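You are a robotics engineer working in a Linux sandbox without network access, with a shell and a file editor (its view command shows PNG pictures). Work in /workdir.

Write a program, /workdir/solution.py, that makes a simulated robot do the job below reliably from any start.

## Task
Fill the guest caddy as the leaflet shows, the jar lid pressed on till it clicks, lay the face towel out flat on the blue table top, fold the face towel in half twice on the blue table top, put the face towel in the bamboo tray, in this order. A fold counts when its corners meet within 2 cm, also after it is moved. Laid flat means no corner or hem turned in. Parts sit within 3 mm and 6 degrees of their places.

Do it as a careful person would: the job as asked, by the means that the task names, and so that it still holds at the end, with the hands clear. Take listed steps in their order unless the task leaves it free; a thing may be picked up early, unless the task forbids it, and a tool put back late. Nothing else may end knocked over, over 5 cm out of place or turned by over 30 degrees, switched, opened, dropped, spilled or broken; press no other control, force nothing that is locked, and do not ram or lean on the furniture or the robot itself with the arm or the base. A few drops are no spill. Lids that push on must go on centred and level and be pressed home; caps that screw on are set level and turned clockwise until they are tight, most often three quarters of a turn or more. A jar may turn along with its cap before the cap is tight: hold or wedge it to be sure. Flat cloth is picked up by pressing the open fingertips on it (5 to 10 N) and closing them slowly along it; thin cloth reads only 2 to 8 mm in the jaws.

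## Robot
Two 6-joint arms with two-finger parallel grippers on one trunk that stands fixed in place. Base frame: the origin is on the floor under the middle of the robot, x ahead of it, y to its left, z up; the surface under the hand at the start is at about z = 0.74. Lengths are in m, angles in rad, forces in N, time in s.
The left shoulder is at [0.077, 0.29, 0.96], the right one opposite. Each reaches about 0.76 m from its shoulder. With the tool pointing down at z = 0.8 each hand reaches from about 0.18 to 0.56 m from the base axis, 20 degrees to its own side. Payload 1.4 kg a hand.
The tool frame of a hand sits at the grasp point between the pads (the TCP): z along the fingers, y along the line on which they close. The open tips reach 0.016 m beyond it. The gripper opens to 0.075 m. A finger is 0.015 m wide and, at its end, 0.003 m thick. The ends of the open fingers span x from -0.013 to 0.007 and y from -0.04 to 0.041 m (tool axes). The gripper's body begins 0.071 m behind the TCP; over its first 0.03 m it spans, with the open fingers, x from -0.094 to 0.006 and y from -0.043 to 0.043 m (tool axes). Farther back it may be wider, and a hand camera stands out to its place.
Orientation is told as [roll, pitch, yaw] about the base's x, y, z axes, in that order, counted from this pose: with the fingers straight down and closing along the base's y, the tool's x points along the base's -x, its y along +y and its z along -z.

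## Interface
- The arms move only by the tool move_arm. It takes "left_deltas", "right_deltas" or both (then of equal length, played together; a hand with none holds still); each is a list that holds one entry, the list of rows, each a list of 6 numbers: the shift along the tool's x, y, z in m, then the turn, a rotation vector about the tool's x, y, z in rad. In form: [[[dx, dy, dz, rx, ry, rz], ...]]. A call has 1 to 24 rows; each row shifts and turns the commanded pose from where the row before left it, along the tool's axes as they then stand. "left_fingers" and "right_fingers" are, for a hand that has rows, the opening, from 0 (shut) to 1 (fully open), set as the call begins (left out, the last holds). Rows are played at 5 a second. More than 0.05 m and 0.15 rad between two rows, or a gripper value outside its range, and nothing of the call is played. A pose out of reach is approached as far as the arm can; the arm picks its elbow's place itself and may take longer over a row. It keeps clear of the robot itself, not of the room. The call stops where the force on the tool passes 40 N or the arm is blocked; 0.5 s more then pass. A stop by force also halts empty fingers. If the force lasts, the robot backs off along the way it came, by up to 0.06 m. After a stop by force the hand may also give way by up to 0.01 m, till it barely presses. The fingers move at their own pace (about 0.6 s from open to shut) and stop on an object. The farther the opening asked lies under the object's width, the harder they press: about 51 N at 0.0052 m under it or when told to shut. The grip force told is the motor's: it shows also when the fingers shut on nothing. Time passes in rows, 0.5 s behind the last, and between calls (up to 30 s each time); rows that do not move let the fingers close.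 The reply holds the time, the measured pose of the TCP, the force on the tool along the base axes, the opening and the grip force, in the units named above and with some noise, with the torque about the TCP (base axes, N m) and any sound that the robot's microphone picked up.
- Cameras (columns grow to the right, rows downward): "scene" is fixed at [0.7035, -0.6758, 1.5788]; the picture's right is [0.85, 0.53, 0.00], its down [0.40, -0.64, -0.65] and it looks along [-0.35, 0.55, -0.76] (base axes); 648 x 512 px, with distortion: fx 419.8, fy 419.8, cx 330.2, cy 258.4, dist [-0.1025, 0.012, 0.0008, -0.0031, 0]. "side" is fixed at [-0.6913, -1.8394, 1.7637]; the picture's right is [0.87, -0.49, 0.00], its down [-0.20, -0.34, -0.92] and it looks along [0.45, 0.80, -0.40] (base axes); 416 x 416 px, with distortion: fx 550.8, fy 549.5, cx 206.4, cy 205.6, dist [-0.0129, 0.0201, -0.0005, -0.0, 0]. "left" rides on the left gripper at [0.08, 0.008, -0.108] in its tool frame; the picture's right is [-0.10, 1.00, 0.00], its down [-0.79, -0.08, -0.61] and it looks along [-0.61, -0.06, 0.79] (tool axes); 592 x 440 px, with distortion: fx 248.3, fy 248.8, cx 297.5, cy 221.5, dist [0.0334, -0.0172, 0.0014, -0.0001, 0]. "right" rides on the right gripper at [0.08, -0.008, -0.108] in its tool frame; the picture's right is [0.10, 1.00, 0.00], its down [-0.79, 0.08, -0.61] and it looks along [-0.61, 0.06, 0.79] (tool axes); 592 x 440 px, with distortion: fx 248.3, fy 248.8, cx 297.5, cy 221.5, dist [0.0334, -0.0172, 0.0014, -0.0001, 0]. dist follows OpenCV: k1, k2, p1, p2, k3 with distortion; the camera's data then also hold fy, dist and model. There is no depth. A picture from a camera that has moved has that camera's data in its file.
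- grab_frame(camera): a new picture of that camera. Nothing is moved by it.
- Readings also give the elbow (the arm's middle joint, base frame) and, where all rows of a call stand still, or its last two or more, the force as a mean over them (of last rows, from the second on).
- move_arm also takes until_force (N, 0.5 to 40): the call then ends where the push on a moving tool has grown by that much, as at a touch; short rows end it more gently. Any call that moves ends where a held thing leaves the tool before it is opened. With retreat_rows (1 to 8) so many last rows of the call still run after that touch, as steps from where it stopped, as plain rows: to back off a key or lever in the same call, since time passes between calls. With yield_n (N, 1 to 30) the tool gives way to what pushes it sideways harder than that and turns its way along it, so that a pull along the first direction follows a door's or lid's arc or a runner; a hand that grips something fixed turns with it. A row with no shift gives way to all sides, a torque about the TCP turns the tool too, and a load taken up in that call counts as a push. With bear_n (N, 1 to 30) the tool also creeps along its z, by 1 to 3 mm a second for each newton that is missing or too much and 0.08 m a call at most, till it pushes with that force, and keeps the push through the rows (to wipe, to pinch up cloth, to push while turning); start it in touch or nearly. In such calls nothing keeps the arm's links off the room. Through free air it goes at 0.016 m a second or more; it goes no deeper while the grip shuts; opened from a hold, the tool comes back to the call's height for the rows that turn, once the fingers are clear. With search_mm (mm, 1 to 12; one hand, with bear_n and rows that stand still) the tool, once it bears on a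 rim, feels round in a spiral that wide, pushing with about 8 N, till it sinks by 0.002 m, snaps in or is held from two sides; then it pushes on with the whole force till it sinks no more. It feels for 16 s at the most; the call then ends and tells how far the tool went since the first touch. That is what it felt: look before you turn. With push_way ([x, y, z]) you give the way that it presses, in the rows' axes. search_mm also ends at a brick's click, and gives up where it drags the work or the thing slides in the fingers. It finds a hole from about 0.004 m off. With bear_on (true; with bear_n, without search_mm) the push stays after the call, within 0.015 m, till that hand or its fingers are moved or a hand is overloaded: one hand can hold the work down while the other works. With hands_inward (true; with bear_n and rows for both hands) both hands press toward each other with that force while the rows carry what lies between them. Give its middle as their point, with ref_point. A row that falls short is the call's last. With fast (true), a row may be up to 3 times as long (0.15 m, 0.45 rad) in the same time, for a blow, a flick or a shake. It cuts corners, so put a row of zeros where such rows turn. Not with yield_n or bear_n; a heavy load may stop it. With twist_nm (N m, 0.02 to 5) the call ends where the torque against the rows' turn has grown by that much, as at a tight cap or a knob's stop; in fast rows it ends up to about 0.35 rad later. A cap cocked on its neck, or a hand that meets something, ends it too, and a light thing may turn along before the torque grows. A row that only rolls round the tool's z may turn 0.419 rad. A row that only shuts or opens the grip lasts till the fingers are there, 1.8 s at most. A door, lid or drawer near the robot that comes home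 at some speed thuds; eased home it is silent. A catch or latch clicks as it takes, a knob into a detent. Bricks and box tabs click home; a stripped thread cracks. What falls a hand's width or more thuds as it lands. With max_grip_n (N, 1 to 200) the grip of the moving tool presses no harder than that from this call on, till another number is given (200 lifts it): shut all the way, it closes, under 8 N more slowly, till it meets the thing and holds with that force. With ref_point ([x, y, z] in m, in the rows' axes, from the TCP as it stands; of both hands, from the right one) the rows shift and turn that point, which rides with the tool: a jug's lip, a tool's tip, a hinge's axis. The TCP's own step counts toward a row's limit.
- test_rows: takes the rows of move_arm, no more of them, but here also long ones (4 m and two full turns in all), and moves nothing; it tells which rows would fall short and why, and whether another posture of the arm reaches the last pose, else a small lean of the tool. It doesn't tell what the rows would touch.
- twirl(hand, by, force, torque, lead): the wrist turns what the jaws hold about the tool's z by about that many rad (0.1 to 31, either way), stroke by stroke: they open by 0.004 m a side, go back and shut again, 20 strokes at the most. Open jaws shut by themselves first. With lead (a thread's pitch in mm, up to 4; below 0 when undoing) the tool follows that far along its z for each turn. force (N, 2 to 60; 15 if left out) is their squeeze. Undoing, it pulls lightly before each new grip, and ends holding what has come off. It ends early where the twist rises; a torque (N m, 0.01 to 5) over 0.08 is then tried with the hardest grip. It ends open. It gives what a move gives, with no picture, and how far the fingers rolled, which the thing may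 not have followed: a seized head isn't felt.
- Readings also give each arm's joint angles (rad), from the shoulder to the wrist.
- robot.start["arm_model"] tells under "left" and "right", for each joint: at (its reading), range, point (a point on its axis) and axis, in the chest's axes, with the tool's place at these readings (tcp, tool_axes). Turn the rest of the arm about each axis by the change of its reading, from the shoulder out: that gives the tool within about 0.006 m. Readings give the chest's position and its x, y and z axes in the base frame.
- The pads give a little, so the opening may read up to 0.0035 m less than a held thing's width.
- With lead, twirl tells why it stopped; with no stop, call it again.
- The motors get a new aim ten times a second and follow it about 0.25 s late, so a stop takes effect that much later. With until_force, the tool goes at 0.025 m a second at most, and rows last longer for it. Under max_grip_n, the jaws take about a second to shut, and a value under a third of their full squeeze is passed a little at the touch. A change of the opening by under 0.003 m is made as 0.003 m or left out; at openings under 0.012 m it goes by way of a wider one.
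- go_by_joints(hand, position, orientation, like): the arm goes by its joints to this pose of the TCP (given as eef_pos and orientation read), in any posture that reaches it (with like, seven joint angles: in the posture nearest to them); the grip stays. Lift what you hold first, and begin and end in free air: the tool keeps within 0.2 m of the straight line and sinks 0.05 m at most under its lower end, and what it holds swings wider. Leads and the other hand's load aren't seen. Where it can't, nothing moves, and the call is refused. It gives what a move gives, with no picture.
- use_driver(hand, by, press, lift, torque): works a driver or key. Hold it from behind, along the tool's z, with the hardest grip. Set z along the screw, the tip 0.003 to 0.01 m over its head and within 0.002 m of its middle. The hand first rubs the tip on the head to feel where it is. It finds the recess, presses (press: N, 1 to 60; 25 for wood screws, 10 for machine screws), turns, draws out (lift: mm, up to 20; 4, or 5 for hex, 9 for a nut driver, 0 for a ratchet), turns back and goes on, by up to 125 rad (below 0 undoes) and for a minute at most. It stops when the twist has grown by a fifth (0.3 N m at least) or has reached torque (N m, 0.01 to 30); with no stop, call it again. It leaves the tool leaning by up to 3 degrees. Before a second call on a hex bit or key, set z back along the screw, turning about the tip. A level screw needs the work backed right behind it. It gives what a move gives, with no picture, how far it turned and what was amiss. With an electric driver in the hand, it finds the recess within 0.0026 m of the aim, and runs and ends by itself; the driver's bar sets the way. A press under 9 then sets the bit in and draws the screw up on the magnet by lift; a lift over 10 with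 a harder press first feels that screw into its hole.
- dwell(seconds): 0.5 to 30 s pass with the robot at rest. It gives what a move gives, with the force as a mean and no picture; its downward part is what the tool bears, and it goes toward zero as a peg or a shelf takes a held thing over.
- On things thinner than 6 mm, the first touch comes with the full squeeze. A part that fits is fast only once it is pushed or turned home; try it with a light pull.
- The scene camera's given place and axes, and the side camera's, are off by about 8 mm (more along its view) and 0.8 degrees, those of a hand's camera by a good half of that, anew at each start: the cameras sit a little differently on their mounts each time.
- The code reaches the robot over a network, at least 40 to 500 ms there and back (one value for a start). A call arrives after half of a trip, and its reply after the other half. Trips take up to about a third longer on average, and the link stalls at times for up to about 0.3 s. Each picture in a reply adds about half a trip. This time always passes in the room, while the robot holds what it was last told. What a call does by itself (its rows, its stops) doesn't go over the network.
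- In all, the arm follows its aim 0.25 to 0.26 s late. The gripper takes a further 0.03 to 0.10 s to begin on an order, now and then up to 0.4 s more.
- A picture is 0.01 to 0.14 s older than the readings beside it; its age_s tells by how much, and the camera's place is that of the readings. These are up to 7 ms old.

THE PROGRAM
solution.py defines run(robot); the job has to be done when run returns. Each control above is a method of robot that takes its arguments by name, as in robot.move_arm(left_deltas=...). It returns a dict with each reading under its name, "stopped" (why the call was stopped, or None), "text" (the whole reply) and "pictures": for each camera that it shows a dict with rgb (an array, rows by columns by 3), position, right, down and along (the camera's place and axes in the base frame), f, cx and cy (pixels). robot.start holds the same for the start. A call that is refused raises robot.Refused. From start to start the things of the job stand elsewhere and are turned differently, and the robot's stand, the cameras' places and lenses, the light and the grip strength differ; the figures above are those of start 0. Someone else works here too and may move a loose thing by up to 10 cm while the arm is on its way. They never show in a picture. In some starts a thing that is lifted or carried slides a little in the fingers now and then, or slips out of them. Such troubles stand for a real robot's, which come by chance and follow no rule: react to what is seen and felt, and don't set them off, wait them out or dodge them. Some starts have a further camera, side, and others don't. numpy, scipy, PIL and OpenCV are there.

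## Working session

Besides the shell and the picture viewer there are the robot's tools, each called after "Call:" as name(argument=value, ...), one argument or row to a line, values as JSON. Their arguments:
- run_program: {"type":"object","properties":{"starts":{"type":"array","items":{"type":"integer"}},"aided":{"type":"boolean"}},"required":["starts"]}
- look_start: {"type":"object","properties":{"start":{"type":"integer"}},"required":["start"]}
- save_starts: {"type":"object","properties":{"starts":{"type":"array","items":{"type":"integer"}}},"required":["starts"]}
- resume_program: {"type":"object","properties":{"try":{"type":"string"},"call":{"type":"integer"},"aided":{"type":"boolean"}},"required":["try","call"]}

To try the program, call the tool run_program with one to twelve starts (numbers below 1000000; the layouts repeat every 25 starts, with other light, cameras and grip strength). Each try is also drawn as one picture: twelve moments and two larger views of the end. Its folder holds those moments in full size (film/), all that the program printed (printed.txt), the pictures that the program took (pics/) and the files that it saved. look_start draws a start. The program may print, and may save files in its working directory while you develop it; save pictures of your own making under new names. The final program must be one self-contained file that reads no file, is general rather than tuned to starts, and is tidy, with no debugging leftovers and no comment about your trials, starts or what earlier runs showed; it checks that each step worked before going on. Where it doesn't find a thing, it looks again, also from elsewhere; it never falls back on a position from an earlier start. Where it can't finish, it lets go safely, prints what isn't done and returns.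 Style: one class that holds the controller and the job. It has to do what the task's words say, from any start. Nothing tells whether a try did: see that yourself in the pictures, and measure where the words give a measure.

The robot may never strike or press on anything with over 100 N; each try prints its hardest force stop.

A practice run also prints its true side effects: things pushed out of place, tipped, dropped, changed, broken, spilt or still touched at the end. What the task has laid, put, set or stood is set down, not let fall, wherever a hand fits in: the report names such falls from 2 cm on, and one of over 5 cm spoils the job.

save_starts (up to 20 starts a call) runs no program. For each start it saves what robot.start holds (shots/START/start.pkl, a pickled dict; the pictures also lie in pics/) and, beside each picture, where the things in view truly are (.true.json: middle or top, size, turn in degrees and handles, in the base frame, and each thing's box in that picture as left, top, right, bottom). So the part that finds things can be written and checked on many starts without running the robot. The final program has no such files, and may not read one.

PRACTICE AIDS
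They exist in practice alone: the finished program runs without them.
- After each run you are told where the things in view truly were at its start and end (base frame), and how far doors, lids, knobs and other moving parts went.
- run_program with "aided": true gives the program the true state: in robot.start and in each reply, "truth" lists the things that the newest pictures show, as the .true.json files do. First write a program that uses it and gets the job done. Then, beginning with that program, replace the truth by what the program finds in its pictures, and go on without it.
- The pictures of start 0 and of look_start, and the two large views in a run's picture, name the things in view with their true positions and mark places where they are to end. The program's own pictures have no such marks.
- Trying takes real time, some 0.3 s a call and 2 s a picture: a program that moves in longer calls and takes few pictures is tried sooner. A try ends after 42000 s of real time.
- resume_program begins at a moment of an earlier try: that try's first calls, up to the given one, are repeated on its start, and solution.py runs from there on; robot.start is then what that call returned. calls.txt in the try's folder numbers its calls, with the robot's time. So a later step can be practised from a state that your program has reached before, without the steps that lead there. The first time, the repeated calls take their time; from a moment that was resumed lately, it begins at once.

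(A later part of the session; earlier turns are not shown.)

```bash
cd /workdir; cut -c1-170 runs/033_start1/log.txt | grep -E "stage |HELD|free|down|TROU"; python dev/hp.py 033_1 5 1.6
```

```text
[170 279] down low tip [-6, 1] jaws 43.7 F [-2.0, 1.0, 7.0]
[171 281] stage low tip [21, 12] jaws 3.9 F [-6.0, 4.0, 7.0]
[179 288] HELD 3.9 corners along fingers [12, 7] up [10, 4]
[183 294] free [[489, 14, 749], [494, -283, 743], [483, -287, 743], [484, 11, 743]] open 0.52 near [6, 12, 12, 6] wide 301 [30.0, 74.9] []
[193 302] down low tip [-8, 1] jaws 49.9 F [-2.0, 1.0, 7.0]
[194 304] stage low tip [19, 10] jaws 4.7 F [-3.0, 4.0, 10.0]
[202 311] HELD 3.9 corners along fingers [19, 11] up [16, 8]
[206 317] free [[487, 30, 749], [499, -261, 743], [488, -269, 746], [484, 24, 743]] open 0.51 near [7, 14, 14, 7] wide 299 [30.0, 74.9] []
[217 326] down low tip [-6, 1] jaws 46.0 F [-3.0, 2.0, 8.0]
[218 328] stage low tip [10, 5] jaws 14.8 F [-7.0, 5.0, 4.0]
[219 330] stage low tip [11, 1] jaws 16.4 F [4.0, -0.0, 6.0]
[220 332] stage low tip [20, 9] jaws 3.9 F [-0.0, 1.0, 8.0]
[228 339] HELD 3.5 corners along fingers [27, 7] up [19, -1]
[232 346] free [[482, 50, 750], [500, -244, 743], [489, -256, 748], [487, 34, 743]] open 0.5 near [17, 16, 16, 17] wide 306 [29.6, 74.9] []
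[241 361] down low tip [-14, 3] jaws 51.5 F [-0.0, -1.0, 6.0]
[242 362] stage low tip [15, 11] jaws 5.5 F [4.0, 8.0, 5.0]
[247 368] HELD 3.5 corners along fingers [10, -21] up [25, -2]
[251 374] free [[483, 65, 775], [504, -214, 743], [490, -234, 748], [489, 57, 755]] open 0.49 near [10, 24, 24, 10] wide 299 [74.9, 29.6] []
[259 383] down low tip [-11, 1] jaws 50.3 F [0.0, -1.0, 11.0]
[260 384] stage low tip [15, 5] jaws 4.7 F [0.0, 4.0, 8.0]
[265 391] HELD 4.3 corners along fingers [13, -11] up [34, 11]
[269 397] free [[471, 83, 781], [507, -197, 743], [493, -219, 749], [478, 64, 770]] open 0.48 near [20, 26, 26, 20] wide 303 [74.9, 30.4] []
```

View /workdir/view/a.png

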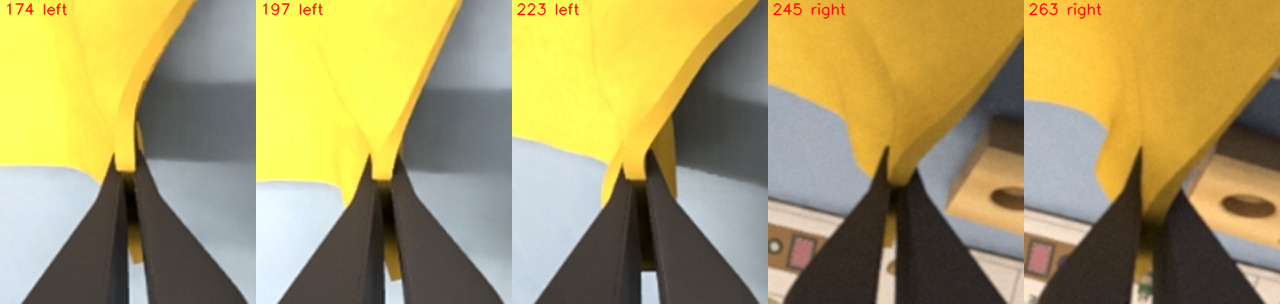

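```bash
cd /workdir; python - <<'EOF'
s=open('dev/xr.py').read()
s=s.replace("J.grip({hand: rel_open}, rows=2); snap(J, 'landing'); p, ax = poses[-1]\n    J.go(hand, (p + at(0.022 * way, 0.006), ax), (p + at(0.035 * way, 0.05), ax), step=0.01)",
 "J.grip({hand: rel_open}, rows=2); snap(J, 'landing'); p, ax = poses[-1]\n    J.go(hand, (p + at(0.014 * way, 0.008), ax), (p + at(0.035 * way, 0.05), ax), step=0.01)")
open('dev/xr.py','w').write(s)
EOF
python dev/rs.py 024_start1 157 x11.py "ARGS=[dict(stages=[(.047,.23,-.006),(0,.23,.024,.008)],pitch=.3,press=7,across=.055,short=.018,low=.02,roll=.6),dict(stages=[(.052,.45,-.008),(0,.45,.026,.018)],press=7)]"
```

```text
(no output)
```

Call:
resume_program(
  try="024_start1",
  call=157,
  aided=true,
)

```text
start 1: the program ran to its end; ended at 324 s after 50 calls; force stops 0; side effects: none; picture: runs/034_start1/film.png
truly, at the start (base frame, m): tooth mug middle [0.414, 0.314, 0.782], turned -97.0 degrees; balm jar middle [0.301, 0.327, 0.767], turned -106.0 degrees; soap dish middle [0.385, 0.088, 0.753], turned -152.0 degrees; lotion bottle middle [0.445, 0.168, 0.784], turned -90.0 degrees; guest soap middle [0.39, 0.394, 0.751], turned -112.0 degrees; jar lid middle [0.341, 0.194, 0.747], turned -49.0 degrees; face towel middle [0.511, -0.2, 0.762], its own corners [[0.58, -0.107, 0.743], [0.553, -0.245, 0.743], [0.546, -0.296, 0.744], [0.394, -0.121, 0.749]], 31% lying open; blue table top top [0.63, -0.12, 0.74], turned -90.0 degrees; bamboo tray top [0.455, -0.47, 0.745], turned -90.0 degrees; guest caddy middle [0.53, 0.19, 0.751], turned -90.0 degrees; bamboo tray middle [0.455, -0.47, 0.751], turned -90.0 degrees
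truly, at the end (base frame, m): tooth mug middle [0.414, 0.314, 0.782], turned -97.0 degrees; balm jar middle [0.301, 0.327, 0.767], turned -106.0 degrees; soap dish middle [0.385, 0.088, 0.753], turned -152.0 degrees; lotion bottle middle [0.445, 0.168, 0.784], turned -90.0 degrees; guest soap middle [0.39, 0.394, 0.751], turned -112.0 degrees; jar lid middle [0.341, 0.194, 0.747], turned -49.0 degrees; face towel middle [0.451, -0.489, 0.762], its own corners [[0.377, -0.552, 0.752], [0.375, -0.543, 0.748], [0.372, -0.53, 0.752], [0.406, -0.546, 0.763]], 25% lying open; blue table top top [0.63, -0.12, 0.74], turned -90.0 degrees; bamboo tray top [0.455, -0.47, 0.745], turned -90.0 degrees; bamboo tray middle [0.455, -0.47, 0.751], turned -90.0 degrees; guest caddy middle [0.53, 0.19, 0.751], turned -90.0 degrees
```

```bash
cd /workdir; cut -c1-200 runs/034_start1/log.txt | grep -v -E "settle|go press|grip "; dev/snaps.sh 034_1 '' 5 270
```

```text
[158 0] half [[491, 2, 749], [488, -294, 743], [477, -298, 743], [485, 0, 744]] open 0.51 near [6, 12, 12, 6] wide 300 [74.9, 19.5] []
[166 272] down low tip [-7, 2] jaws 46.4 F [-2.0, -2.0, 8.0]
[167 274] stage low tip [19, 9] jaws 4.3 F [5.0, 6.0, 5.0]
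[168 274] pinched [[485, 5, 757], [491, -272, 743], [480, -278, 745], [475, 7, 749]] open 0.47 near [10, 13, 13, 10] wide 285 [74.9, 4.3] [[439, -18, 749]]
[170 276] up [[490, -76, 828], [491, -272, 743], [480, -278, 745], [471, -48, 818]] open 0.4 near [34, 13, 13, 34] wide 230 [74.9, 4.3] []
[172 279] top [[493, -155, 857], [491, -272, 743], [480, -278, 745], [475, -121, 852]] open 0.32 near [38, 13, 13, 38] wide 157 [74.9, 3.9] []
[174 281] over [[495, -230, 810], [491, -272, 743], [480, -278, 745], [477, -196, 817]] open 0.28 near [38, 13, 13, 38] wide 82 [74.9, 3.9] []
[176 283] laid [[494, -273, 762], [492, -273, 743], [481, -279, 743], [474, -245, 783]] open 0.26 near [2, 2, 13, 33] wide 35 [74.9, 3.9] [[446, -253, 763]]
[179 285] landing [[494, -274, 757], [492, -273, 743], [481, -279, 744], [489, -247, 759]] open 0.27 near [2, 2, 13, 26] wide 33 [74.9, 24.2] [[447, -253, 760]]
[181 287] free [[494, -274, 749], [492, -273, 743], [481, -279, 744], [490, -247, 759]] open 0.27 near [2, 2, 13, 26] wide 33 [74.9, 24.2] []
[185 290] end [[494, -274, 749], [492, -273, 743], [481, -279, 744], [490, -247, 759]] open 0.27 near [2, 2, 13, 26] wide 33 [74.9, 74.9] []
[191 298] down low tip [-7, 2] jaws 51.5 F [-2.0, -1.0, 9.0]
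[192 300] stage low tip [18, 11] jaws 6.2 F [-2.0, -2.0, 3.0]
[193 300] pinched [[490, -268, 763], [485, -270, 753], [472, -270, 755], [485, -249, 760]] open 0.25 near [5, 5, 13, 20] wide 25 [74.9, 6.2] [[432, -257, 752]]
[195 304] hang [[490, -154, 960], [485, -165, 950], [472, -162, 948], [486, -137, 942]] open 0.14 near [12, 12, 13, 17] wide 29 [74.9, 5.9] []
[198 310] over [[535, -554, 943], [520, -543, 936], [522, -531, 933], [553, -544, 928]] open 0.14 near [19, 12, 12, 21] wide 34 [74.9, 5.9] []
[200 315] laid [[385, -555, 779], [378, -544, 771], [380, -532, 769], [404, -547, 775]] open 0.24 near [13, 12, 12, 21] wide 28 [74.9, 5.9] [[390, -498, 771]]
[204 319] free [[377, -552, 752], [375, -543, 748], [372, -530, 752], [406, -546, 763]] open 0.25 near [9, 9, 13, 30] wide 38 [74.9, 29.6] []
[207 323] end [[377, -552, 752], [375, -543, 748], [372, -530, 752], [406, -546, 763]] open 0.25 near [9, 9, 13, 30] wide 38 [74.9, 74.9] []
```

View /workdir/view/a.png

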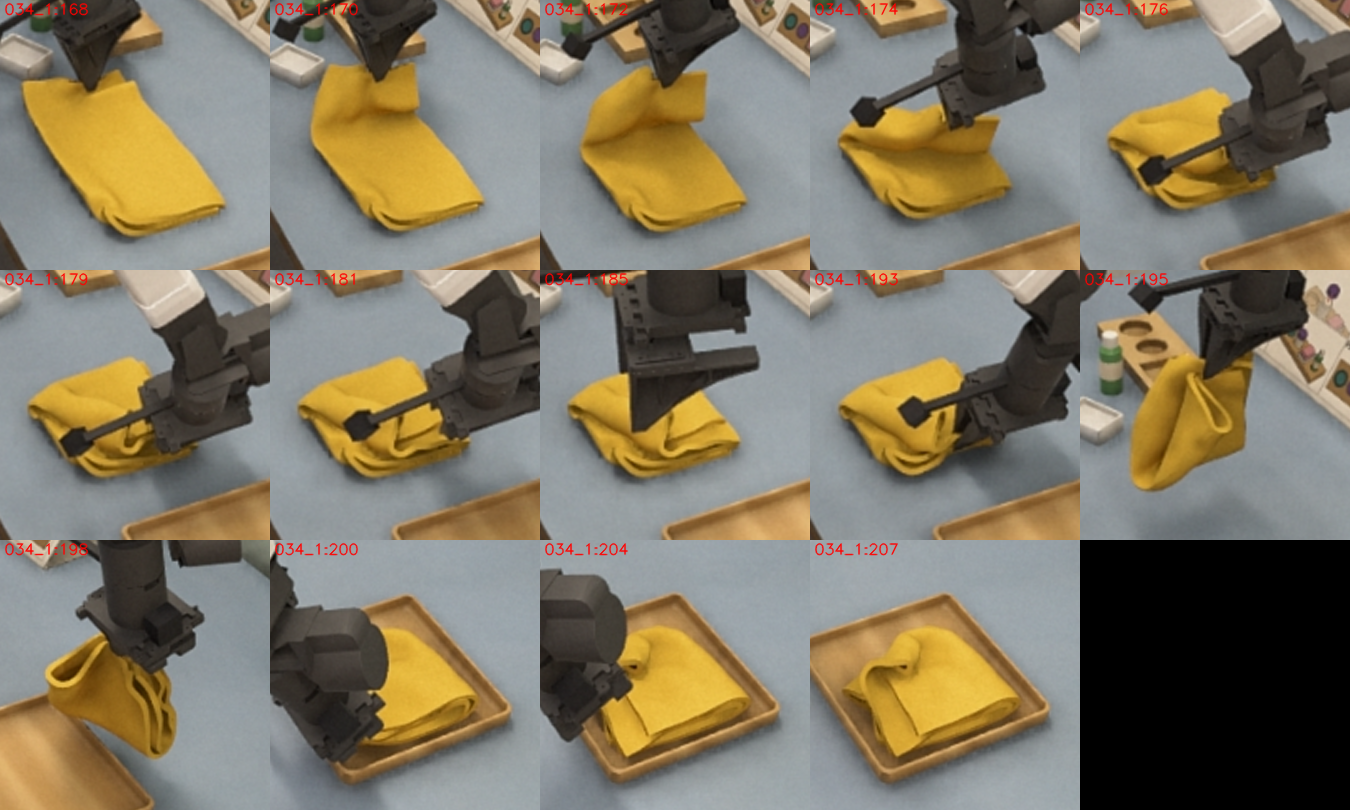

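```bash
cd /workdir; python - <<'EOF'
s=open('dev/xr.py').read()
s=s.replace("""        q = reach(J.true_arm(hand), *P(*st))[0]
        aim = q + J.give(hand, q, -press * UP)
        J.play({hand: [J.aims[hand] + s * (aim - J.aims[hand]) for s in (0.2, 0.4, 0.6, 0.8, 1.0)]}, {hand: st[0]}, max_grip_n=grip)
""","""        if len(st) > 4:
            J.go(hand, P(*st[:4]), step=st[4], opening=st[0], max_grip_n=grip)
        else:
            q = reach(J.true_arm(hand), *P(*st))[0]
            aim = q + J.give(hand, q, -press * UP)
            J.play({hand: [J.aims[hand] + s * (aim - J.aims[hand]) for s in (0.2, 0.4, 0.6, 0.8, 1.0)]}, {hand: st[0]}, max_grip_n=grip)
""")
open('dev/xr.py','w').write(s)
EOF
python dev/rs.py 024_start1 157 x11.py "ARGS=[dict(stages=[(.036,.25,-.007),(0,.25,.012,.007),(0,.4,.014,.022,.005),(.016,.4,.016,.006,.005),(0,.4,.021,.008,.002)],pitch=.3,press=6,across=.065,short=.018,low=.02,roll=.6,looks=True)]"
```

```text
(no output)
```

Call:
resume_program(
  try="024_start1",
  call=157,
  aided=true,
)

```text
start 1: the program ran to its end; ended at 297 s after 36 calls; force stops 0; side effects: none; picture: runs/035_start1/film.png
truly, at the start (base frame, m): tooth mug middle [0.414, 0.314, 0.782], turned -97.0 degrees; balm jar middle [0.301, 0.327, 0.767], turned -106.0 degrees; soap dish middle [0.385, 0.088, 0.753], turned -152.0 degrees; lotion bottle middle [0.445, 0.168, 0.784], turned -90.0 degrees; guest soap middle [0.39, 0.394, 0.751], turned -112.0 degrees; jar lid middle [0.341, 0.194, 0.747], turned -49.0 degrees; face towel middle [0.511, -0.2, 0.762], its own corners [[0.58, -0.107, 0.743], [0.553, -0.245, 0.743], [0.546, -0.296, 0.744], [0.394, -0.121, 0.749]], 31% lying open; blue table top top [0.63, -0.12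, 0.74], turned -90.0 degrees; bamboo tray top [0.455, -0.47, 0.745], turned -90.0 degrees; guest caddy middle [0.53, 0.19, 0.751], turned -90.0 degrees; bamboo tray middle [0.455, -0.47, 0.751], turned -90.0 degrees
truly, at the end (base frame, m): tooth mug middle [0.414, 0.314, 0.782], turned -97.0 degrees; balm jar middle [0.301, 0.327, 0.767], turned -106.0 degrees; soap dish middle [0.385, 0.088, 0.753], turned -152.0 degrees; lotion bottle middle [0.445, 0.168, 0.784], turned -90.0 degrees; guest soap middle [0.39, 0.394, 0.751], turned -112.0 degrees; jar lid middle [0.341, 0.194, 0.747], turned -49.0 degrees; face towel middle [0.428, -0.217, 0.753], its own corners [[0.503, -0.285, 0.755], [0.493, -0.292, 0.743], [0.483, -0.296, 0.743], [0.5, -0.264, 0.761]], 28% lying open; blue table top top [0.63, -0.12, 0.74], turned -90.0 degrees; bamboo tray top [0.455, -0.47, 0.745], turned -90.0 degrees; bamboo tray middle [0.455, -0.47, 0.751], turned -90.0 degrees; guest caddy middle [0.53, 0.19, 0.751], turned -90.0 degrees
```

```bash
cd /workdir; cut -c1-200 runs/035_start1/log.txt | grep -v -E "settle|go press|grip "; python dev/hp.py 035_1 4 1.7 .04
```

```text
[158 0] half [[491, 2, 749], [488, -294, 743], [477, -298, 743], [485, 0, 744]] open 0.51 near [6, 12, 12, 6] wide 300 [74.9, 19.5] []
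[166 272] down low tip [-8, 2] jaws 35.5 F [-1.0, -1.0, 9.0]
[168 274] stage low tip [10, 10] jaws 4.7 F [3.0, 3.0, 7.0]
[170 276] stage low tip [11, 22] jaws 3.9 F [-7.0, -9.0, 1.0]
[172 278] stage low tip [13, 5] jaws 16.0 F [-0.0, 2.0, 1.0]
[174 279] stage low tip [24, 11] jaws 3.9 F [-3.0, -3.0, 2.0]
[176 279] pinched [[482, 4, 761], [490, -285, 743], [480, -289, 743], [466, 1, 747]] open 0.48 near [16, 11, 11, 16] wide 293 [74.9, 3.9] [[422, -22, 752]]
[178 282] up [[480, -60, 833], [490, -285, 743], [480, -289, 743], [448, -47, 807]] open 0.4 near [35, 11, 11, 35] wide 244 [74.9, 3.9] []
[180 284] top [[489, -155, 866], [490, -285, 743], [480, -290, 743], [451, -121, 846]] open 0.31 near [51, 11, 11, 51] wide 171 [74.9, 3.9] []
[182 287] over [[497, -237, 823], [490, -286, 743], [480, -290, 743], [459, -195, 819]] open 0.27 near [49, 11, 11, 57] wide 97 [74.9, 3.9] []
[184 288] laid [[502, -279, 775], [494, -292, 743], [483, -296, 743], [466, -251, 792]] open 0.27 near [15, 12, 12, 46] wide 50 [74.9, 3.9] [[436, -264, 765]]
[187 290] landing [[503, -283, 765], [493, -292, 743], [482, -296, 743], [500, -264, 764]] open 0.28 near [13, 12, 12, 19] wide 37 [74.9, 24.2] [[437, -265, 766]]
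[189 293] free [[503, -285, 755], [493, -292, 743], [483, -296, 743], [500, -264, 761]] open 0.28 near [12, 11, 11, 21] wide 36 [74.9, 24.2] []
[193 296] end [[503, -285, 755], [493, -292, 743], [483, -296, 743], [500, -264, 761]] open 0.28 near [12, 11, 11, 21] wide 36 [74.9, 74.9] []
```

View /workdir/view/a.png

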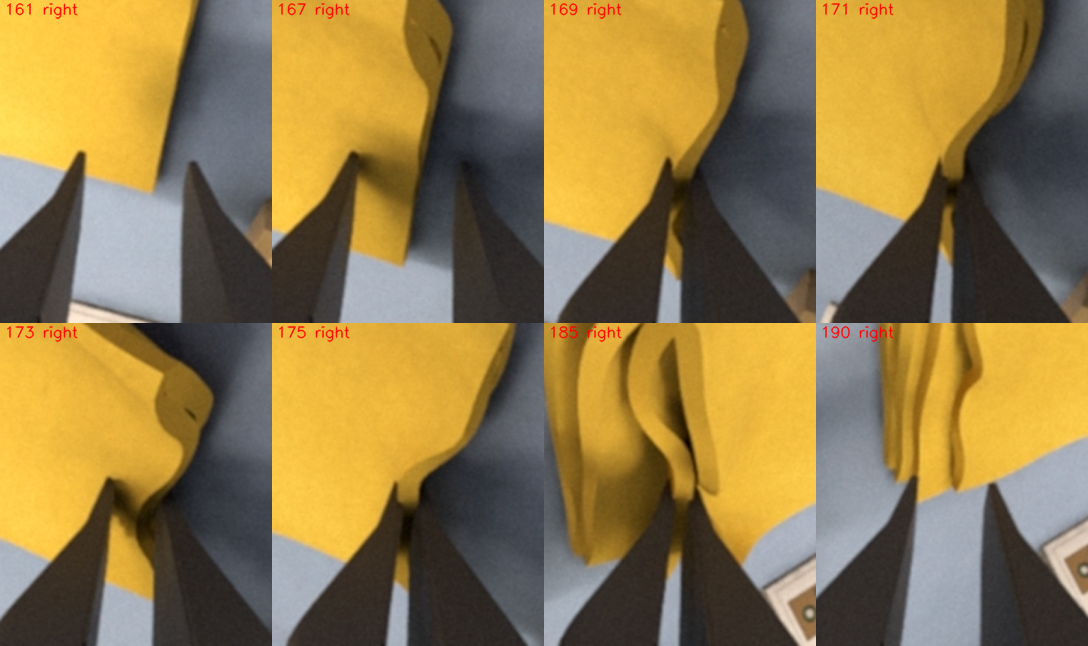

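```bash
cd /workdir; python - <<'EOF'
import sys; sys.path.insert(0,'dev')
from lib import *
import re,ast
seen=set()
for f in sorted(glob.glob('runs/0[01]*/log.txt')):
    for l in open(f):
        m=re.search(r'(\[\[\d+, -?\d+, \d+\], \[\d+, -?\d+, \d+\], \[\d+, -?\d+, \d+\], \[\d+, -?\d+, \d+\]\])',l)
        if not m or m.group(1) in seen: continue
        seen.add(m.group(1)); c=np.array(ast.literal_eval(m.group(1)),float); s=norm(c-np.roll(c,-1,0))
        if s.min()>275 and c[:,2].max()<752: print(f[5:16],l[:16],s.round(0),norm(c[:2]-c[2:]).round(0))
print({k:v for k,v in truth(1)['face towel'].items()})
EOF
grep -hE "\] (free|half|HALF) " runs/0{17,18,19,20,21,22,23,24}_start1/log.txt | cut -c1-150
```

```text
014_start1/ [95 204] LOOK op [279. 297. 286. 285.] [404. 407.]
014_start7/ [105 231] LOOK o [280. 296. 294. 284.] [409. 406.]
014_start7/ [139 293] LOOK o [292. 288. 288. 288.] [418. 400.]
014_start7/ [157 329] LOOK o [296. 298. 278. 285.] [418. 400.]
015_start1/ [113 198] free [ [297. 286. 284. 290.] [406. 412.]
015_start6/ [63 118] free [[ [298. 278. 292. 298.] [410. 415.]
017_start1/ [134 237] presse [298. 287. 284. 289.] [406. 413.]
{'name': 'face towel', 'centre': [0.511, -0.2, 0.762], 'corners': [[0.394, -0.121, 0.749], [0.428, -0.251, 0.746], [0.586, -0.257, 0.743], [0.575, -0.103, 0.76]], 'top_z': 0.806, 'own_corners': [[0.58, -0.107, 0.743], [0.553, -0.245, 0.743], [0.546, -0.296, 0.744], [0.394, -0.121, 0.749]], 'lies_open': 0.31, 'box': [197, 226, 273, 259]}
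[149 258] free [[354, 1, 743], [353, -285, 743], [346, -291, 748], [339, -2, 745]] open 0.5 near [15, 9, 9, 15] wide 292 [39.8, 39.8] []
[153 0] half [[354, 1, 743], [353, -285, 743], [346, -291, 748], [339, -2, 745]] open 0.5 near [15, 9, 9, 15] wide 292 [74.9, 39.8] []
[159 274] HALF open 0.5 top 0.786 [[354, 1, 743], [353, -285, 743], [346, -291, 748], [339, -2, 745]] sides [286.0, 10.5, 289.1, 15.4] jaws [74.9, 74.
[153 0] half [[354, 1, 743], [353, -285, 743], [346, -291, 748], [339, -2, 745]] open 0.5 near [15, 9, 9, 15] wide 292 [74.9, 39.8] []
[159 274] HALF open 0.5 top 0.786 [[354, 1, 743], [353, -285, 743], [346, -291, 748], [339, -2, 745]] sides [286.0, 10.5, 289.1, 15.4] jaws [74.9, 74.
[182 308] free [[344, -56, 754], [371, -98, 743], [352, -112, 743], [340, -51, 757]] open 0.23 near [6, 24, 24, 6] wide 62 [74.9, 39.8] []
[153 0] half [[354, 1, 743], [353, -285, 743], [346, -291, 748], [339, -2, 745]] open 0.5 near [15, 9, 9, 15] wide 292 [74.9, 39.8] []
[159 274] HALF open 0.5 top 0.786 [[354, 1, 743], [353, -285, 743], [346, -291, 748], [339, -2, 745]] sides [286.0, 10.5, 289.1, 15.4] jaws [74.9, 74.
[153 0] half [[354, 1, 743], [353, -285, 743], [346, -291, 748], [339, -2, 745]] open 0.5 near [15, 9, 9, 15] wide 292 [74.9, 39.8] []
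[162 274] HALF open 0.5 top 0.786 [[354, 1, 743], [353, -285, 743], [346, -291, 748], [339, -2, 745]] sides [286.0, 10.5, 289.1, 15.4] jaws [74.9, 74.
[185 309] free [[361, -50, 753], [372, -87, 743], [340, -106, 746], [350, -48, 757]] open 0.29 near [11, 37, 37, 11] wide 60 [74.9, 39.8] []
[151 256] free [[491, 2, 749], [488, -294, 743], [477, -298, 743], [485, 0, 744]] open 0.51 near [6, 12, 12, 6] wide 300 [19.9, 19.5] []
[170 274] HALF open 0.51 top 0.773 [[491, 2, 749], [488, -294, 743], [477, -298, 743], [485, 0, 744]] sides [296.1, 11.7, 298.1, 8.1] jaws [74.9, 74.9
[192 309] free [[513, -79, 749], [508, -68, 750], [499, -28, 750], [493, -62, 759]] open 0.26 near [12, 12, 35, 16] wide 53 [74.9, 19.9] []
```

```bash
cd /workdir; python - <<'EOF'
s=open('dev/xr.py').read()
s=s.replace("J.go(hand, (p + at(0.014 * way, 0.008), ax), (p + at(0.035 * way, 0.05), ax), step=0.01)","J.go(hand, *[(p + at(f * way, z), ax) for f, z in out], step=0.01)")
s=s.replace("pitch=0.45, rel_open=0.024, **k):","pitch=0.45, rel_open=0.024, out=((0.014, 0.008), (0.035, 0.05)), **k):")
open('dev/xr.py','w').write(s)
EOF
python dev/rs.py 024_start1 157 x11.py "ARGS=[dict(stages=[(.058,.19,-.006),(.034,.3,.004),(0,.3,.018,.006)],pitch=.3,press=6,across=.055,short=.036,low=.018,roll=.6,looks=True,rel_open=.03,out=((.02,.008),(.05,.016),(.06,.05)))]"
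```

```text
(no output)
```

Call:
resume_program(
  try="024_start1",
  call=157,
  aided=true,
)

```text
start 1: the program ran to its end; ended at 297 s after 32 calls; force stops 0; side effects: none; picture: runs/036_start1/film.png
truly, at the start (base frame, m): tooth mug middle [0.414, 0.314, 0.782], turned -97.0 degrees; balm jar middle [0.301, 0.327, 0.767], turned -106.0 degrees; soap dish middle [0.385, 0.088, 0.753], turned -152.0 degrees; lotion bottle middle [0.445, 0.168, 0.784], turned -90.0 degrees; guest soap middle [0.39, 0.394, 0.751], turned -112.0 degrees; jar lid middle [0.341, 0.194, 0.747], turned -49.0 degrees; face towel middle [0.511, -0.2, 0.762], its own corners [[0.58, -0.107, 0.743], [0.553, -0.245, 0.743], [0.546, -0.296, 0.744], [0.394, -0.121, 0.749]], 31% lying open; blue table top top [0.63, -0.12, 0.74], turned -90.0 degrees; bamboo tray top [0.455, -0.47, 0.745], turned -90.0 degrees; guest caddy middle [0.53, 0.19, 0.751], turned -90.0 degrees; bamboo tray middle [0.455, -0.47, 0.751], turned -90.0 degrees
truly, at the end (base frame, m): tooth mug middle [0.414, 0.314, 0.782], turned -97.0 degrees; balm jar middle [0.301, 0.327, 0.767], turned -106.0 degrees; soap dish middle [0.385, 0.088, 0.753], turned -152.0 degrees; lotion bottle middle [0.445, 0.168, 0.784], turned -90.0 degrees; guest soap middle [0.39, 0.394, 0.751], turned -112.0 degrees; jar lid middle [0.341, 0.194, 0.747], turned -49.0 degrees; face towel middle [0.427, -0.204, 0.754], its own corners [[0.501, -0.275, 0.758], [0.491, -0.282, 0.743], [0.48, -0.291, 0.745], [0.488, -0.244, 0.76]], 28% lying open; blue table top top [0.63, -0.12, 0.74], turned -90.0 degrees; bamboo tray top [0.455, -0.47, 0.745], turned -90.0 degrees; bamboo tray middle [0.455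, -0.47, 0.751], turned -90.0 degrees; guest caddy middle [0.53, 0.19, 0.751], turned -90.0 degrees
```

```bash
cd /workdir; cut -c1-200 runs/036_start1/log.txt | grep -v -E "settle|go press|grip "; python dev/hp.py 036_1 6 1.3 .06; cp view/a.png view/b.png;  dev/snaps.sh 036_1 'pinched|top|laid|landing|free' 5 250; cat > dev/stack.py <<'EOF'
import cv2,numpy as np
a,b=[cv2.imread(f'/workdir/view/{n}.png') for n in 'ba']; w=max(a.shape[1],b.shape[1])
cv2.imwrite('/workdir/view/a.png',np.vstack([np.pad(x,((0,0),(0,w-x.shape[1]),(0,0))) for x in (a,b)]))
EOF
python dev/stack.py
```

```text
[158 0] half [[491, 2, 749], [488, -294, 743], [477, -298, 743], [485, 0, 744]] open 0.51 near [6, 12, 12, 6] wide 300 [74.9, 19.5] []
[166 272] down low tip [-6, 2] jaws 57.3 F [6.0, 4.0, 9.0]
[168 275] stage low tip [3, 3] jaws 31.6 F [-2.0, -3.0, 5.0]
[170 278] stage low tip [19, 8] jaws 4.3 F [-2.0, -2.0, 6.0]
[172 278] pinched [[474, 14, 743], [492, -277, 743], [481, -286, 746], [478, 0, 747]] open 0.49 near [15, 14, 14, 15] wide 300 [74.9, 4.3] [[436, -18, 748]]
[174 281] up [[475, -44, 817], [492, -277, 743], [481, -286, 746], [468, -47, 811]] open 0.41 near [8, 14, 14, 8] wide 242 [74.9, 4.3] []
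[176 283] top [[486, -119, 848], [492, -277, 743], [481, -286, 746], [471, -114, 848]] open 0.33 near [16, 14, 14, 16] wide 172 [74.9, 4.3] []
[178 286] over [[494, -188, 810], [492, -277, 743], [481, -286, 746], [479, -188, 810]] open 0.29 near [15, 14, 14, 15] wide 99 [74.9, 4.3] []
[180 288] laid [[495, -225, 777], [491, -282, 743], [480, -290, 746], [470, -232, 788]] open 0.27 near [26, 14, 14, 26] wide 67 [74.9, 4.3] [[447, -244, 762]]
[183 290] landing [[502, -261, 778], [491, -282, 743], [480, -291, 746], [479, -222, 790]] open 0.27 near [24, 14, 14, 45] wide 69 [74.9, 30.0] [[446, -243, 762]]
[185 293] free [[501, -275, 758], [491, -282, 743], [480, -291, 745], [488, -244, 760]] open 0.28 near [12, 12, 14, 34] wide 48 [74.9, 30.0] []
[189 296] end [[501, -275, 758], [491, -282, 743], [480, -291, 745], [488, -244, 760]] open 0.28 near [12, 12, 14, 34] wide 48 [74.9, 74.9] []
```

View /workdir/view/a.png

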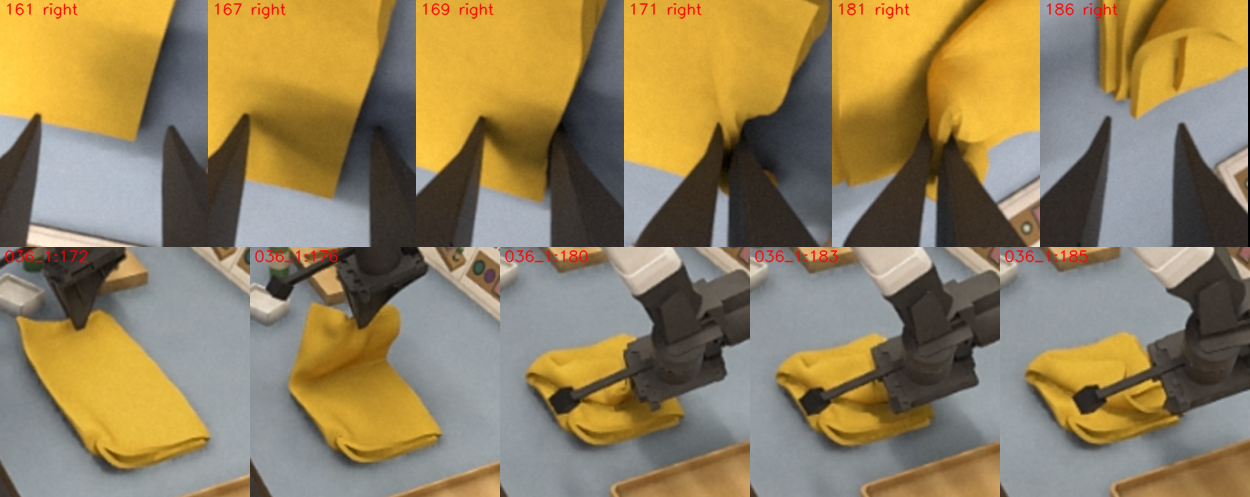

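```bash
cd /workdir; cat >> dev/xr.py <<'EOF'
def strip_truth(J):
    t = tw(J)[:, :2]; c = np.array(J.robot.thing('face towel')['centre'][:2])
    j = 1 + norm(t[1:] - t[0]).argmin(); a = (t[0] + t[j]) / 2; b = (t.sum(0) - 2 * a) / 2
    n = turned_left(unit(b - a)); n = n * np.sign(n @ (c - a))
    q = np.array([a, b, b + 0.14 * n, a + 0.14 * n]); q = q[np.argsort([heading(p - q.mean(0)) for p in q])]
    return np.roll(q, -np.argmin((q - q.mean(0)) @ [1.0, -1.0]), 0)
def twist(J, hand, c0, c1, angle, press=4.0, opening=0.07, yaw0=None):
    yaw0 = J.bearing(hand, c0) - angle / 2 if yaw0 is None else yaw0
    def P(s, z=0.008): return tip_at(c0 + s * (c1 - c0), TABLE + z, tool_axes(yaw0 + s * angle))
    J.park(OTHER[hand]); J.travel({hand: P(0, 0.05)}, opening)
    J.go(hand, P(0), step=0.01, press=press, rest=1)
    qs = J.route(hand, [P(s) for s in np.linspace(0, 1, 21)[1:]], [1] * 20)[1:]
    J.play({hand: [q + J.give(hand, q, -press * UP) for q in qs]}); snap(J, 'laid'); log(J.force(hand), heading(J.pose(hand)[1][:, 1]) - np.pi / 2 - yaw0)
    J.go(hand, P(1, 0.06), step=0.012); snap(J, 'free')
EOF
cat > dev/x12.py <<'EOF'
def main(robot):
    J = resumed(robot); rel(J, 'half'); q = strip_truth(J)
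    if 'twist' in ARGS:
        twist(J, 'right', q.mean(0), np.array([0.435, -0.13]), **ARGS['twist']); J.park('right'); J.look('right'); q = strip_truth(J)
    foldB(J, q, 0.0, 1, **ARGS['fold'])
    J.park(*HANDS); J.look('right'); snap(J, 'end')
run = tapped(main)
EOF
python dev/t_two.py | cut -c1-250 | tail -8; python dev/rs.py 024_start1 157 x12.py "ARGS=dict(twist=dict(angle=-1.6),fold=dict(opening=.042,press=8,inset=.017,pitch=.62,roll=.6,low=.025,length=.13))"
```

```text
(0.4, -0.08) 0.125
    -90: -29 out0.60/in0.00 | -70: -15 out0.60/in0.00 | -50: 47 in0.00/in0.15 | -30: 43 in0.00/in0.15 | 0: 41 in0.00/in0.15 | 30: 42 in0.00/in0.15 | 50: 37 in0.15/out0.00 | 70: 5 in0.00/out0.15 | 90: -9 in0.00/out0.30
(0.4, -0.08) 0.056
    -90: -19 out0.45/in0.60 | -70: -17 in0.00/in0.70 | -50: 4 in0.30/in0.70 | -30: 32 in0.60/in0.70 | 0: 32 in0.60/in0.70 | 30: 32 in0.60/in0.70 | 50: 12 in0.70/out-0.30 | 70: -13 in0.60/out0.00 | 90: -13 in0.60/out0.00
(0.47, -0.2) 0.125
    -90: unreachl | -70: unreachl | -50: unreachl | -30: unreachl | 0: 82 in0.45/in0.00 | 30: 55 in0.30/out0.00 | 50: 33 in0.30/out0.15 | 70: 35 in0.45/out0.30 | 90: 19 in0.70/out0.70
(0.47, -0.2) 0.056
    -90: unreachl | -70: unreachl | -50: unreachl | -30: unreachl | 0: 32 in0.70/in0.60 | 30: 12 in0.70/out-0.30 | 50: -13 in0.60/out0.00 | 70: -13 in0.60/out0.00 | 90: unreachl
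```

Call:
resume_program(
  try="024_start1",
  call=157,
  aided=true,
)

```text
start 1: the program ran to its end; ended at 285 s after 16 calls; force stops 0; side effects: none; picture: runs/037_start1/film.png
truly, at the start (base frame, m): tooth mug middle [0.414, 0.314, 0.782], turned -97.0 degrees; balm jar middle [0.301, 0.327, 0.767], turned -106.0 degrees; soap dish middle [0.385, 0.088, 0.753], turned -152.0 degrees; lotion bottle middle [0.445, 0.168, 0.784], turned -90.0 degrees; guest soap middle [0.39, 0.394, 0.751], turned -112.0 degrees; jar lid middle [0.341, 0.194, 0.747], turned -49.0 degrees; face towel middle [0.511, -0.2, 0.762], its own corners [[0.58, -0.107, 0.743], [0.553, -0.245, 0.743], [0.546, -0.296, 0.744], [0.394, -0.121, 0.749]], 31% lying open; blue table top top [0.63, -0.12, 0.74], turned -90.0 degrees; bamboo tray top [0.455, -0.47, 0.745], turned -90.0 degrees; guest caddy middle [0.53, 0.19, 0.751], turned -90.0 degrees; bamboo tray middle [0.455, -0.47, 0.751], turned -90.0 degrees
truly, at the end (base frame, m): tooth mug middle [0.414, 0.314, 0.782], turned -97.0 degrees; balm jar middle [0.301, 0.327, 0.767], turned -106.0 degrees; soap dish middle [0.385, 0.088, 0.753], turned -152.0 degrees; lotion bottle middle [0.445, 0.168, 0.784], turned -90.0 degrees; guest soap middle [0.39, 0.394, 0.751], turned -112.0 degrees; jar lid middle [0.341, 0.194, 0.747], turned -49.0 degrees; face towel middle [0.428, -0.132, 0.747], its own corners [[0.581, -0.168, 0.749], [0.303, -0.231, 0.743], [0.296, -0.223, 0.743], [0.577, -0.164, 0.744]], 50% lying open; blue table top top [0.63, -0.12, 0.74], turned -90.0 degrees; bamboo tray top [0.455, -0.47, 0.745], turned -90.0 degrees; guest caddy middle [0.53, 0.19, 0.751], turned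 -90.0 degrees; bamboo tray middle [0.455, -0.47, 0.751], turned -90.0 degrees; leaflet middle [0.778, 0.103, 0.873], turned -85.0 degrees
^^^^^^^^^^^^^^^^^^^
  File "solution.py", line 1941, in foldB
    ridge_sight(J, spots, opening); ridge_pinch(J, spots, opening, press)
    ~~~~~~~~~~~^^^^^^^^^^^^^^^^^^^
  File "solution.py", line 1897, in ridge_sight
    v = J.look(h); new = [near_corner(v, c) for c in s.ends]
                          ~~~~~~~~~~~^^^^^^
  File "solution.py", line 1844, in near_corner
    r = _nc(v, c); log('near', v.hand, im(r), im(r - c.xy)); return r
  File "solution.py", line 646, in near_corner
    raise Trouble("the towel is not where it was seen")
<run_path>.Trouble: the towel is not where it was seen
```

```bash
cd /workdir; cut -c1-200 runs/037_start1/log.txt | grep -v -E "settle|go press|grip |^ " | tail -30; dev/snaps.sh 037_1 '' 4 300
```

```text
[158 0] half [[491, 2, 749], [488, -294, 743], [477, -298, 743], [485, 0, 744]] open 0.51 near [6, 12, 12, 6] wide 300 [74.9, 19.5] []
[163 272] laid [[581, -168, 749], [303, -231, 743], [297, -223, 743], [577, -164, 744]] open 0.49 near [6, 10, 10, 6] wide 289 [74.9, 69.8] [[431, -129, 749]]
[163 272] [ 1.1 -0.8  4.9] -1.569739821990763
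[165 274] free [[581, -168, 749], [303, -231, 743], [296, -223, 743], [577, -164, 744]] open 0.5 near [6, 11, 11, 6] wide 290 [74.9, 69.8] []
[168 278] strip [[270, -90], [300, -227], [579, -166], [549, -29]]
[173 283] Traceback (most recent call last):
<run_path>.Trouble: the towel is not where it was seen
```

```bash
cd /workdir; python - <<'EOF'
import sys; sys.path.insert(0,'dev')
from lib import *
C=run_log('037_start1')['calls']
print([(i+1,n[:4],k.get('camera')) for i,(n,k,r) in enumerate(C) if n!='none'])
print(sorted(states('037_start1')))
EOF
python dev/t_sc.py 3 380 037_1:163 037_1:168 037_1:167:right; cp view/a.png view/b.png; python dev/pics.py 037_start1 2 0.8 - -1 -2; python dev/stack.py
```

```text
[(158, 'grab', 'scene'), (159, 'grab', 'scene'), (160, 'move', None), (161, 'move', None), (162, 'move', None), (163, 'grab', 'scene'), (164, 'move', None), (165, 'grab', 'scene'), (166, 'move', None), (167, 'grab', 'right'), (168, 'grab', 'scene'), (169, 'move', None), (170, 'grab', 'left'), (171, 'grab', 'left'), (172, 'grab', 'left'), (173, 'grab', 'left')]
[167, 170]
```

View /workdir/view/a.png

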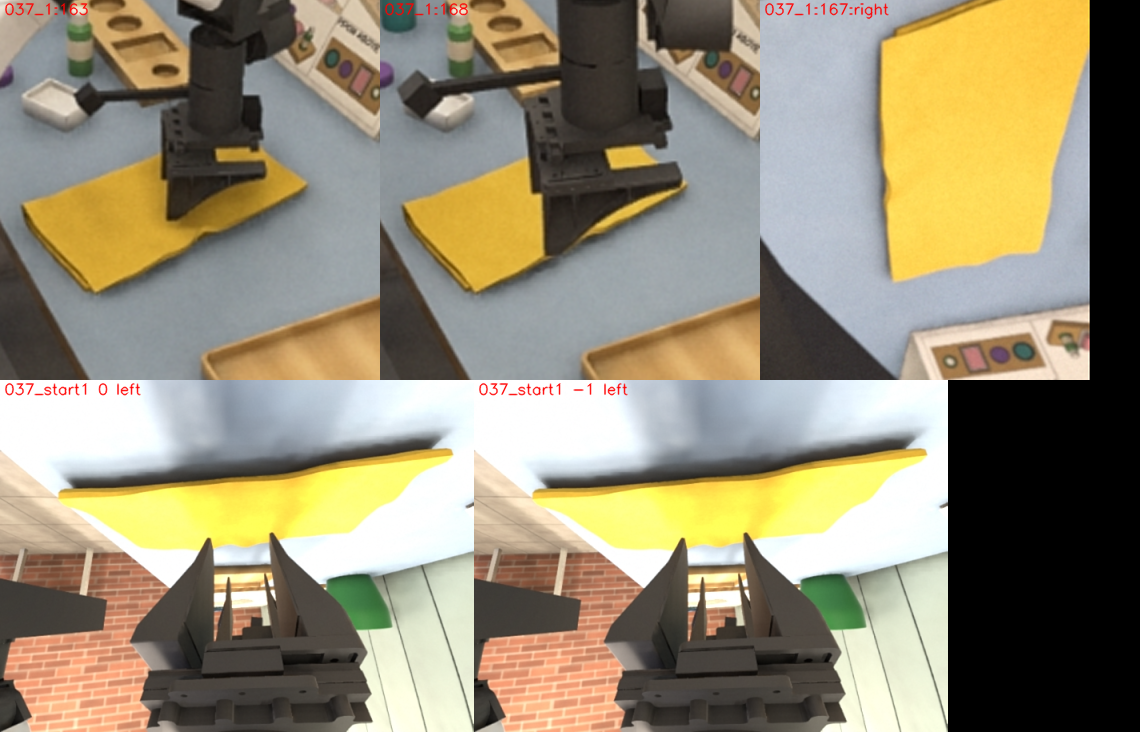

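```bash
cd /workdir; python - <<'EOF'
s=open('dev/xr.py').read()
s=s.replace("""    ridge_sight(J, spots, opening); ridge_pinch(J, spots, opening, press)
    ridge_lay(J, spots, q.mean(0), turn, sign, **k)""","""    J.travel({h: J.aloft(h, [at(s.tip[:2], CLOTH + 0.06)], [(s.yaw, s.pitch)])[0] for h, s in spots.items()}, opening)
    ridge_pinch(J, spots, opening, press)
    ridge_lay(J, spots, q.mean(0), turn, sign, **k)""").replace("    for h in spots: J.look(h)\n","")
open('dev/xr.py','w').write(s)
EOF
python dev/rs.py 037_start1 166 x12.py "ARGS=dict(fold=dict(opening=.042,press=8,inset=.017,pitch=.62,roll=.6,low=.025,length=.13))"
```

```text
(no output)
```

Call:
resume_program(
  try="037_start1",
  call=166,
  aided=true,
)

```text
start 1: the program ran to its end; ended at 320 s after 27 calls; force stops 0; side effects: none; picture: runs/038_start1/film.png
truly, at the start (base frame, m): tooth mug middle [0.414, 0.314, 0.782], turned -97.0 degrees; balm jar middle [0.301, 0.327, 0.767], turned -106.0 degrees; soap dish middle [0.385, 0.088, 0.753], turned -152.0 degrees; lotion bottle middle [0.445, 0.168, 0.784], turned -90.0 degrees; guest soap middle [0.39, 0.394, 0.751], turned -112.0 degrees; jar lid middle [0.341, 0.194, 0.747], turned -49.0 degrees; face towel middle [0.511, -0.2, 0.762], its own corners [[0.58, -0.107, 0.743], [0.553, -0.245, 0.743], [0.546, -0.296, 0.744], [0.394, -0.121, 0.749]], 31% lying open; blue table top top [0.63, -0.12, 0.74], turned -90.0 degrees; bamboo tray top [0.455, -0.47, 0.745], turned -90.0 degrees; guest caddy middle [0.53, 0.19, 0.751], turned -90.0 degrees; bamboo tray middle [0.455, -0.47, 0.751], turned -90.0 degrees
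truly, at the end (base frame, m): tooth mug middle [0.414, 0.314, 0.782], turned -97.0 degrees; balm jar middle [0.301, 0.327, 0.767], turned -106.0 degrees; soap dish middle [0.385, 0.088, 0.753], turned -152.0 degrees; lotion bottle middle [0.445, 0.168, 0.784], turned -90.0 degrees; guest soap middle [0.39, 0.394, 0.751], turned -112.0 degrees; jar lid middle [0.341, 0.194, 0.747], turned -49.0 degrees; face towel middle [0.437, -0.138, 0.753], its own corners [[0.403, -0.215, 0.743], [0.38, -0.223, 0.744], [0.372, -0.215, 0.743], [0.384, -0.206, 0.743]], 28% lying open; blue table top top [0.63, -0.12, 0.74], turned -90.0 degrees; bamboo tray top [0.455, -0.47, 0.745], turned -90.0 degrees; bamboo tray middle [0.455, -0.47, 0.751], turned -90.0 degrees; guest caddy middle [0.53, 0.19, 0.751], turned -90.0 degrees
```

```bash
cd /workdir; cut -c1-220 runs/038_start1/log.txt | grep -v -E "settle|go press|^ " | tail -30; dev/snaps.sh 038_1 '' 3 380
```

```text
[167 0] half [[581, -168, 749], [303, -231, 743], [296, -223, 743], [577, -164, 744]] open 0.5 near [6, 11, 11, 6] wide 290 [74.9, 74.9] []
[168 0] strip [[270, -90], [300, -227], [579, -166], [549, -29]]
[177 292] down {'left': [0, -4, 2], 'right': [-2, -2, 5]}
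[178 295] grip [(0.0027, 52.4), (0.007, 46.6)]
[179 295] pinched [[568, -179, 749], [325, -234, 743], [317, -227, 744], [564, -175, 743]] open 0.44 near [6, 11, 11, 6] wide 256 [2.7, 7.0] [[409, -81, 743], [434, -180, 749]]
[182 300] hang [[464, -205, 774], [441, -206, 786], [435, -200, 764], [459, -191, 764]] open 0.12 near [15, 8, 8, 15] wide 29 [2.7, 6.6] []
[185 306] landing [[391, -222, 743], [349, -229, 743], [364, -215, 743], [375, -212, 743]] open 0.2 near [19, 21, 11, 11] wide 43 [2.7, 6.2] []
[187 310] laid [[407, -215, 743], [384, -223, 744], [376, -216, 743], [388, -207, 743]] open 0.26 near [21, 11, 11, 15] wide 31 [2.7, 6.2] [[483, -64, 765], [498, -166, 764]]
[187 310] {'left': [-0.22, -0.75, -0.62], 'right': [-0.23, 0.58, -0.78]}
[188 311] grip [(0.0296, 0.0), (0.03, 0.0)]
[190 314] free [[403, -215, 743], [380, -223, 744], [372, -215, 743], [384, -206, 743]] open 0.28 near [21, 11, 11, 15] wide 31 [29.6, 30.0] []
[193 319] end [[403, -215, 743], [380, -223, 744], [372, -215, 743], [384, -206, 743]] open 0.28 near [21, 11, 11, 15] wide 31 [74.9, 74.9] []
```

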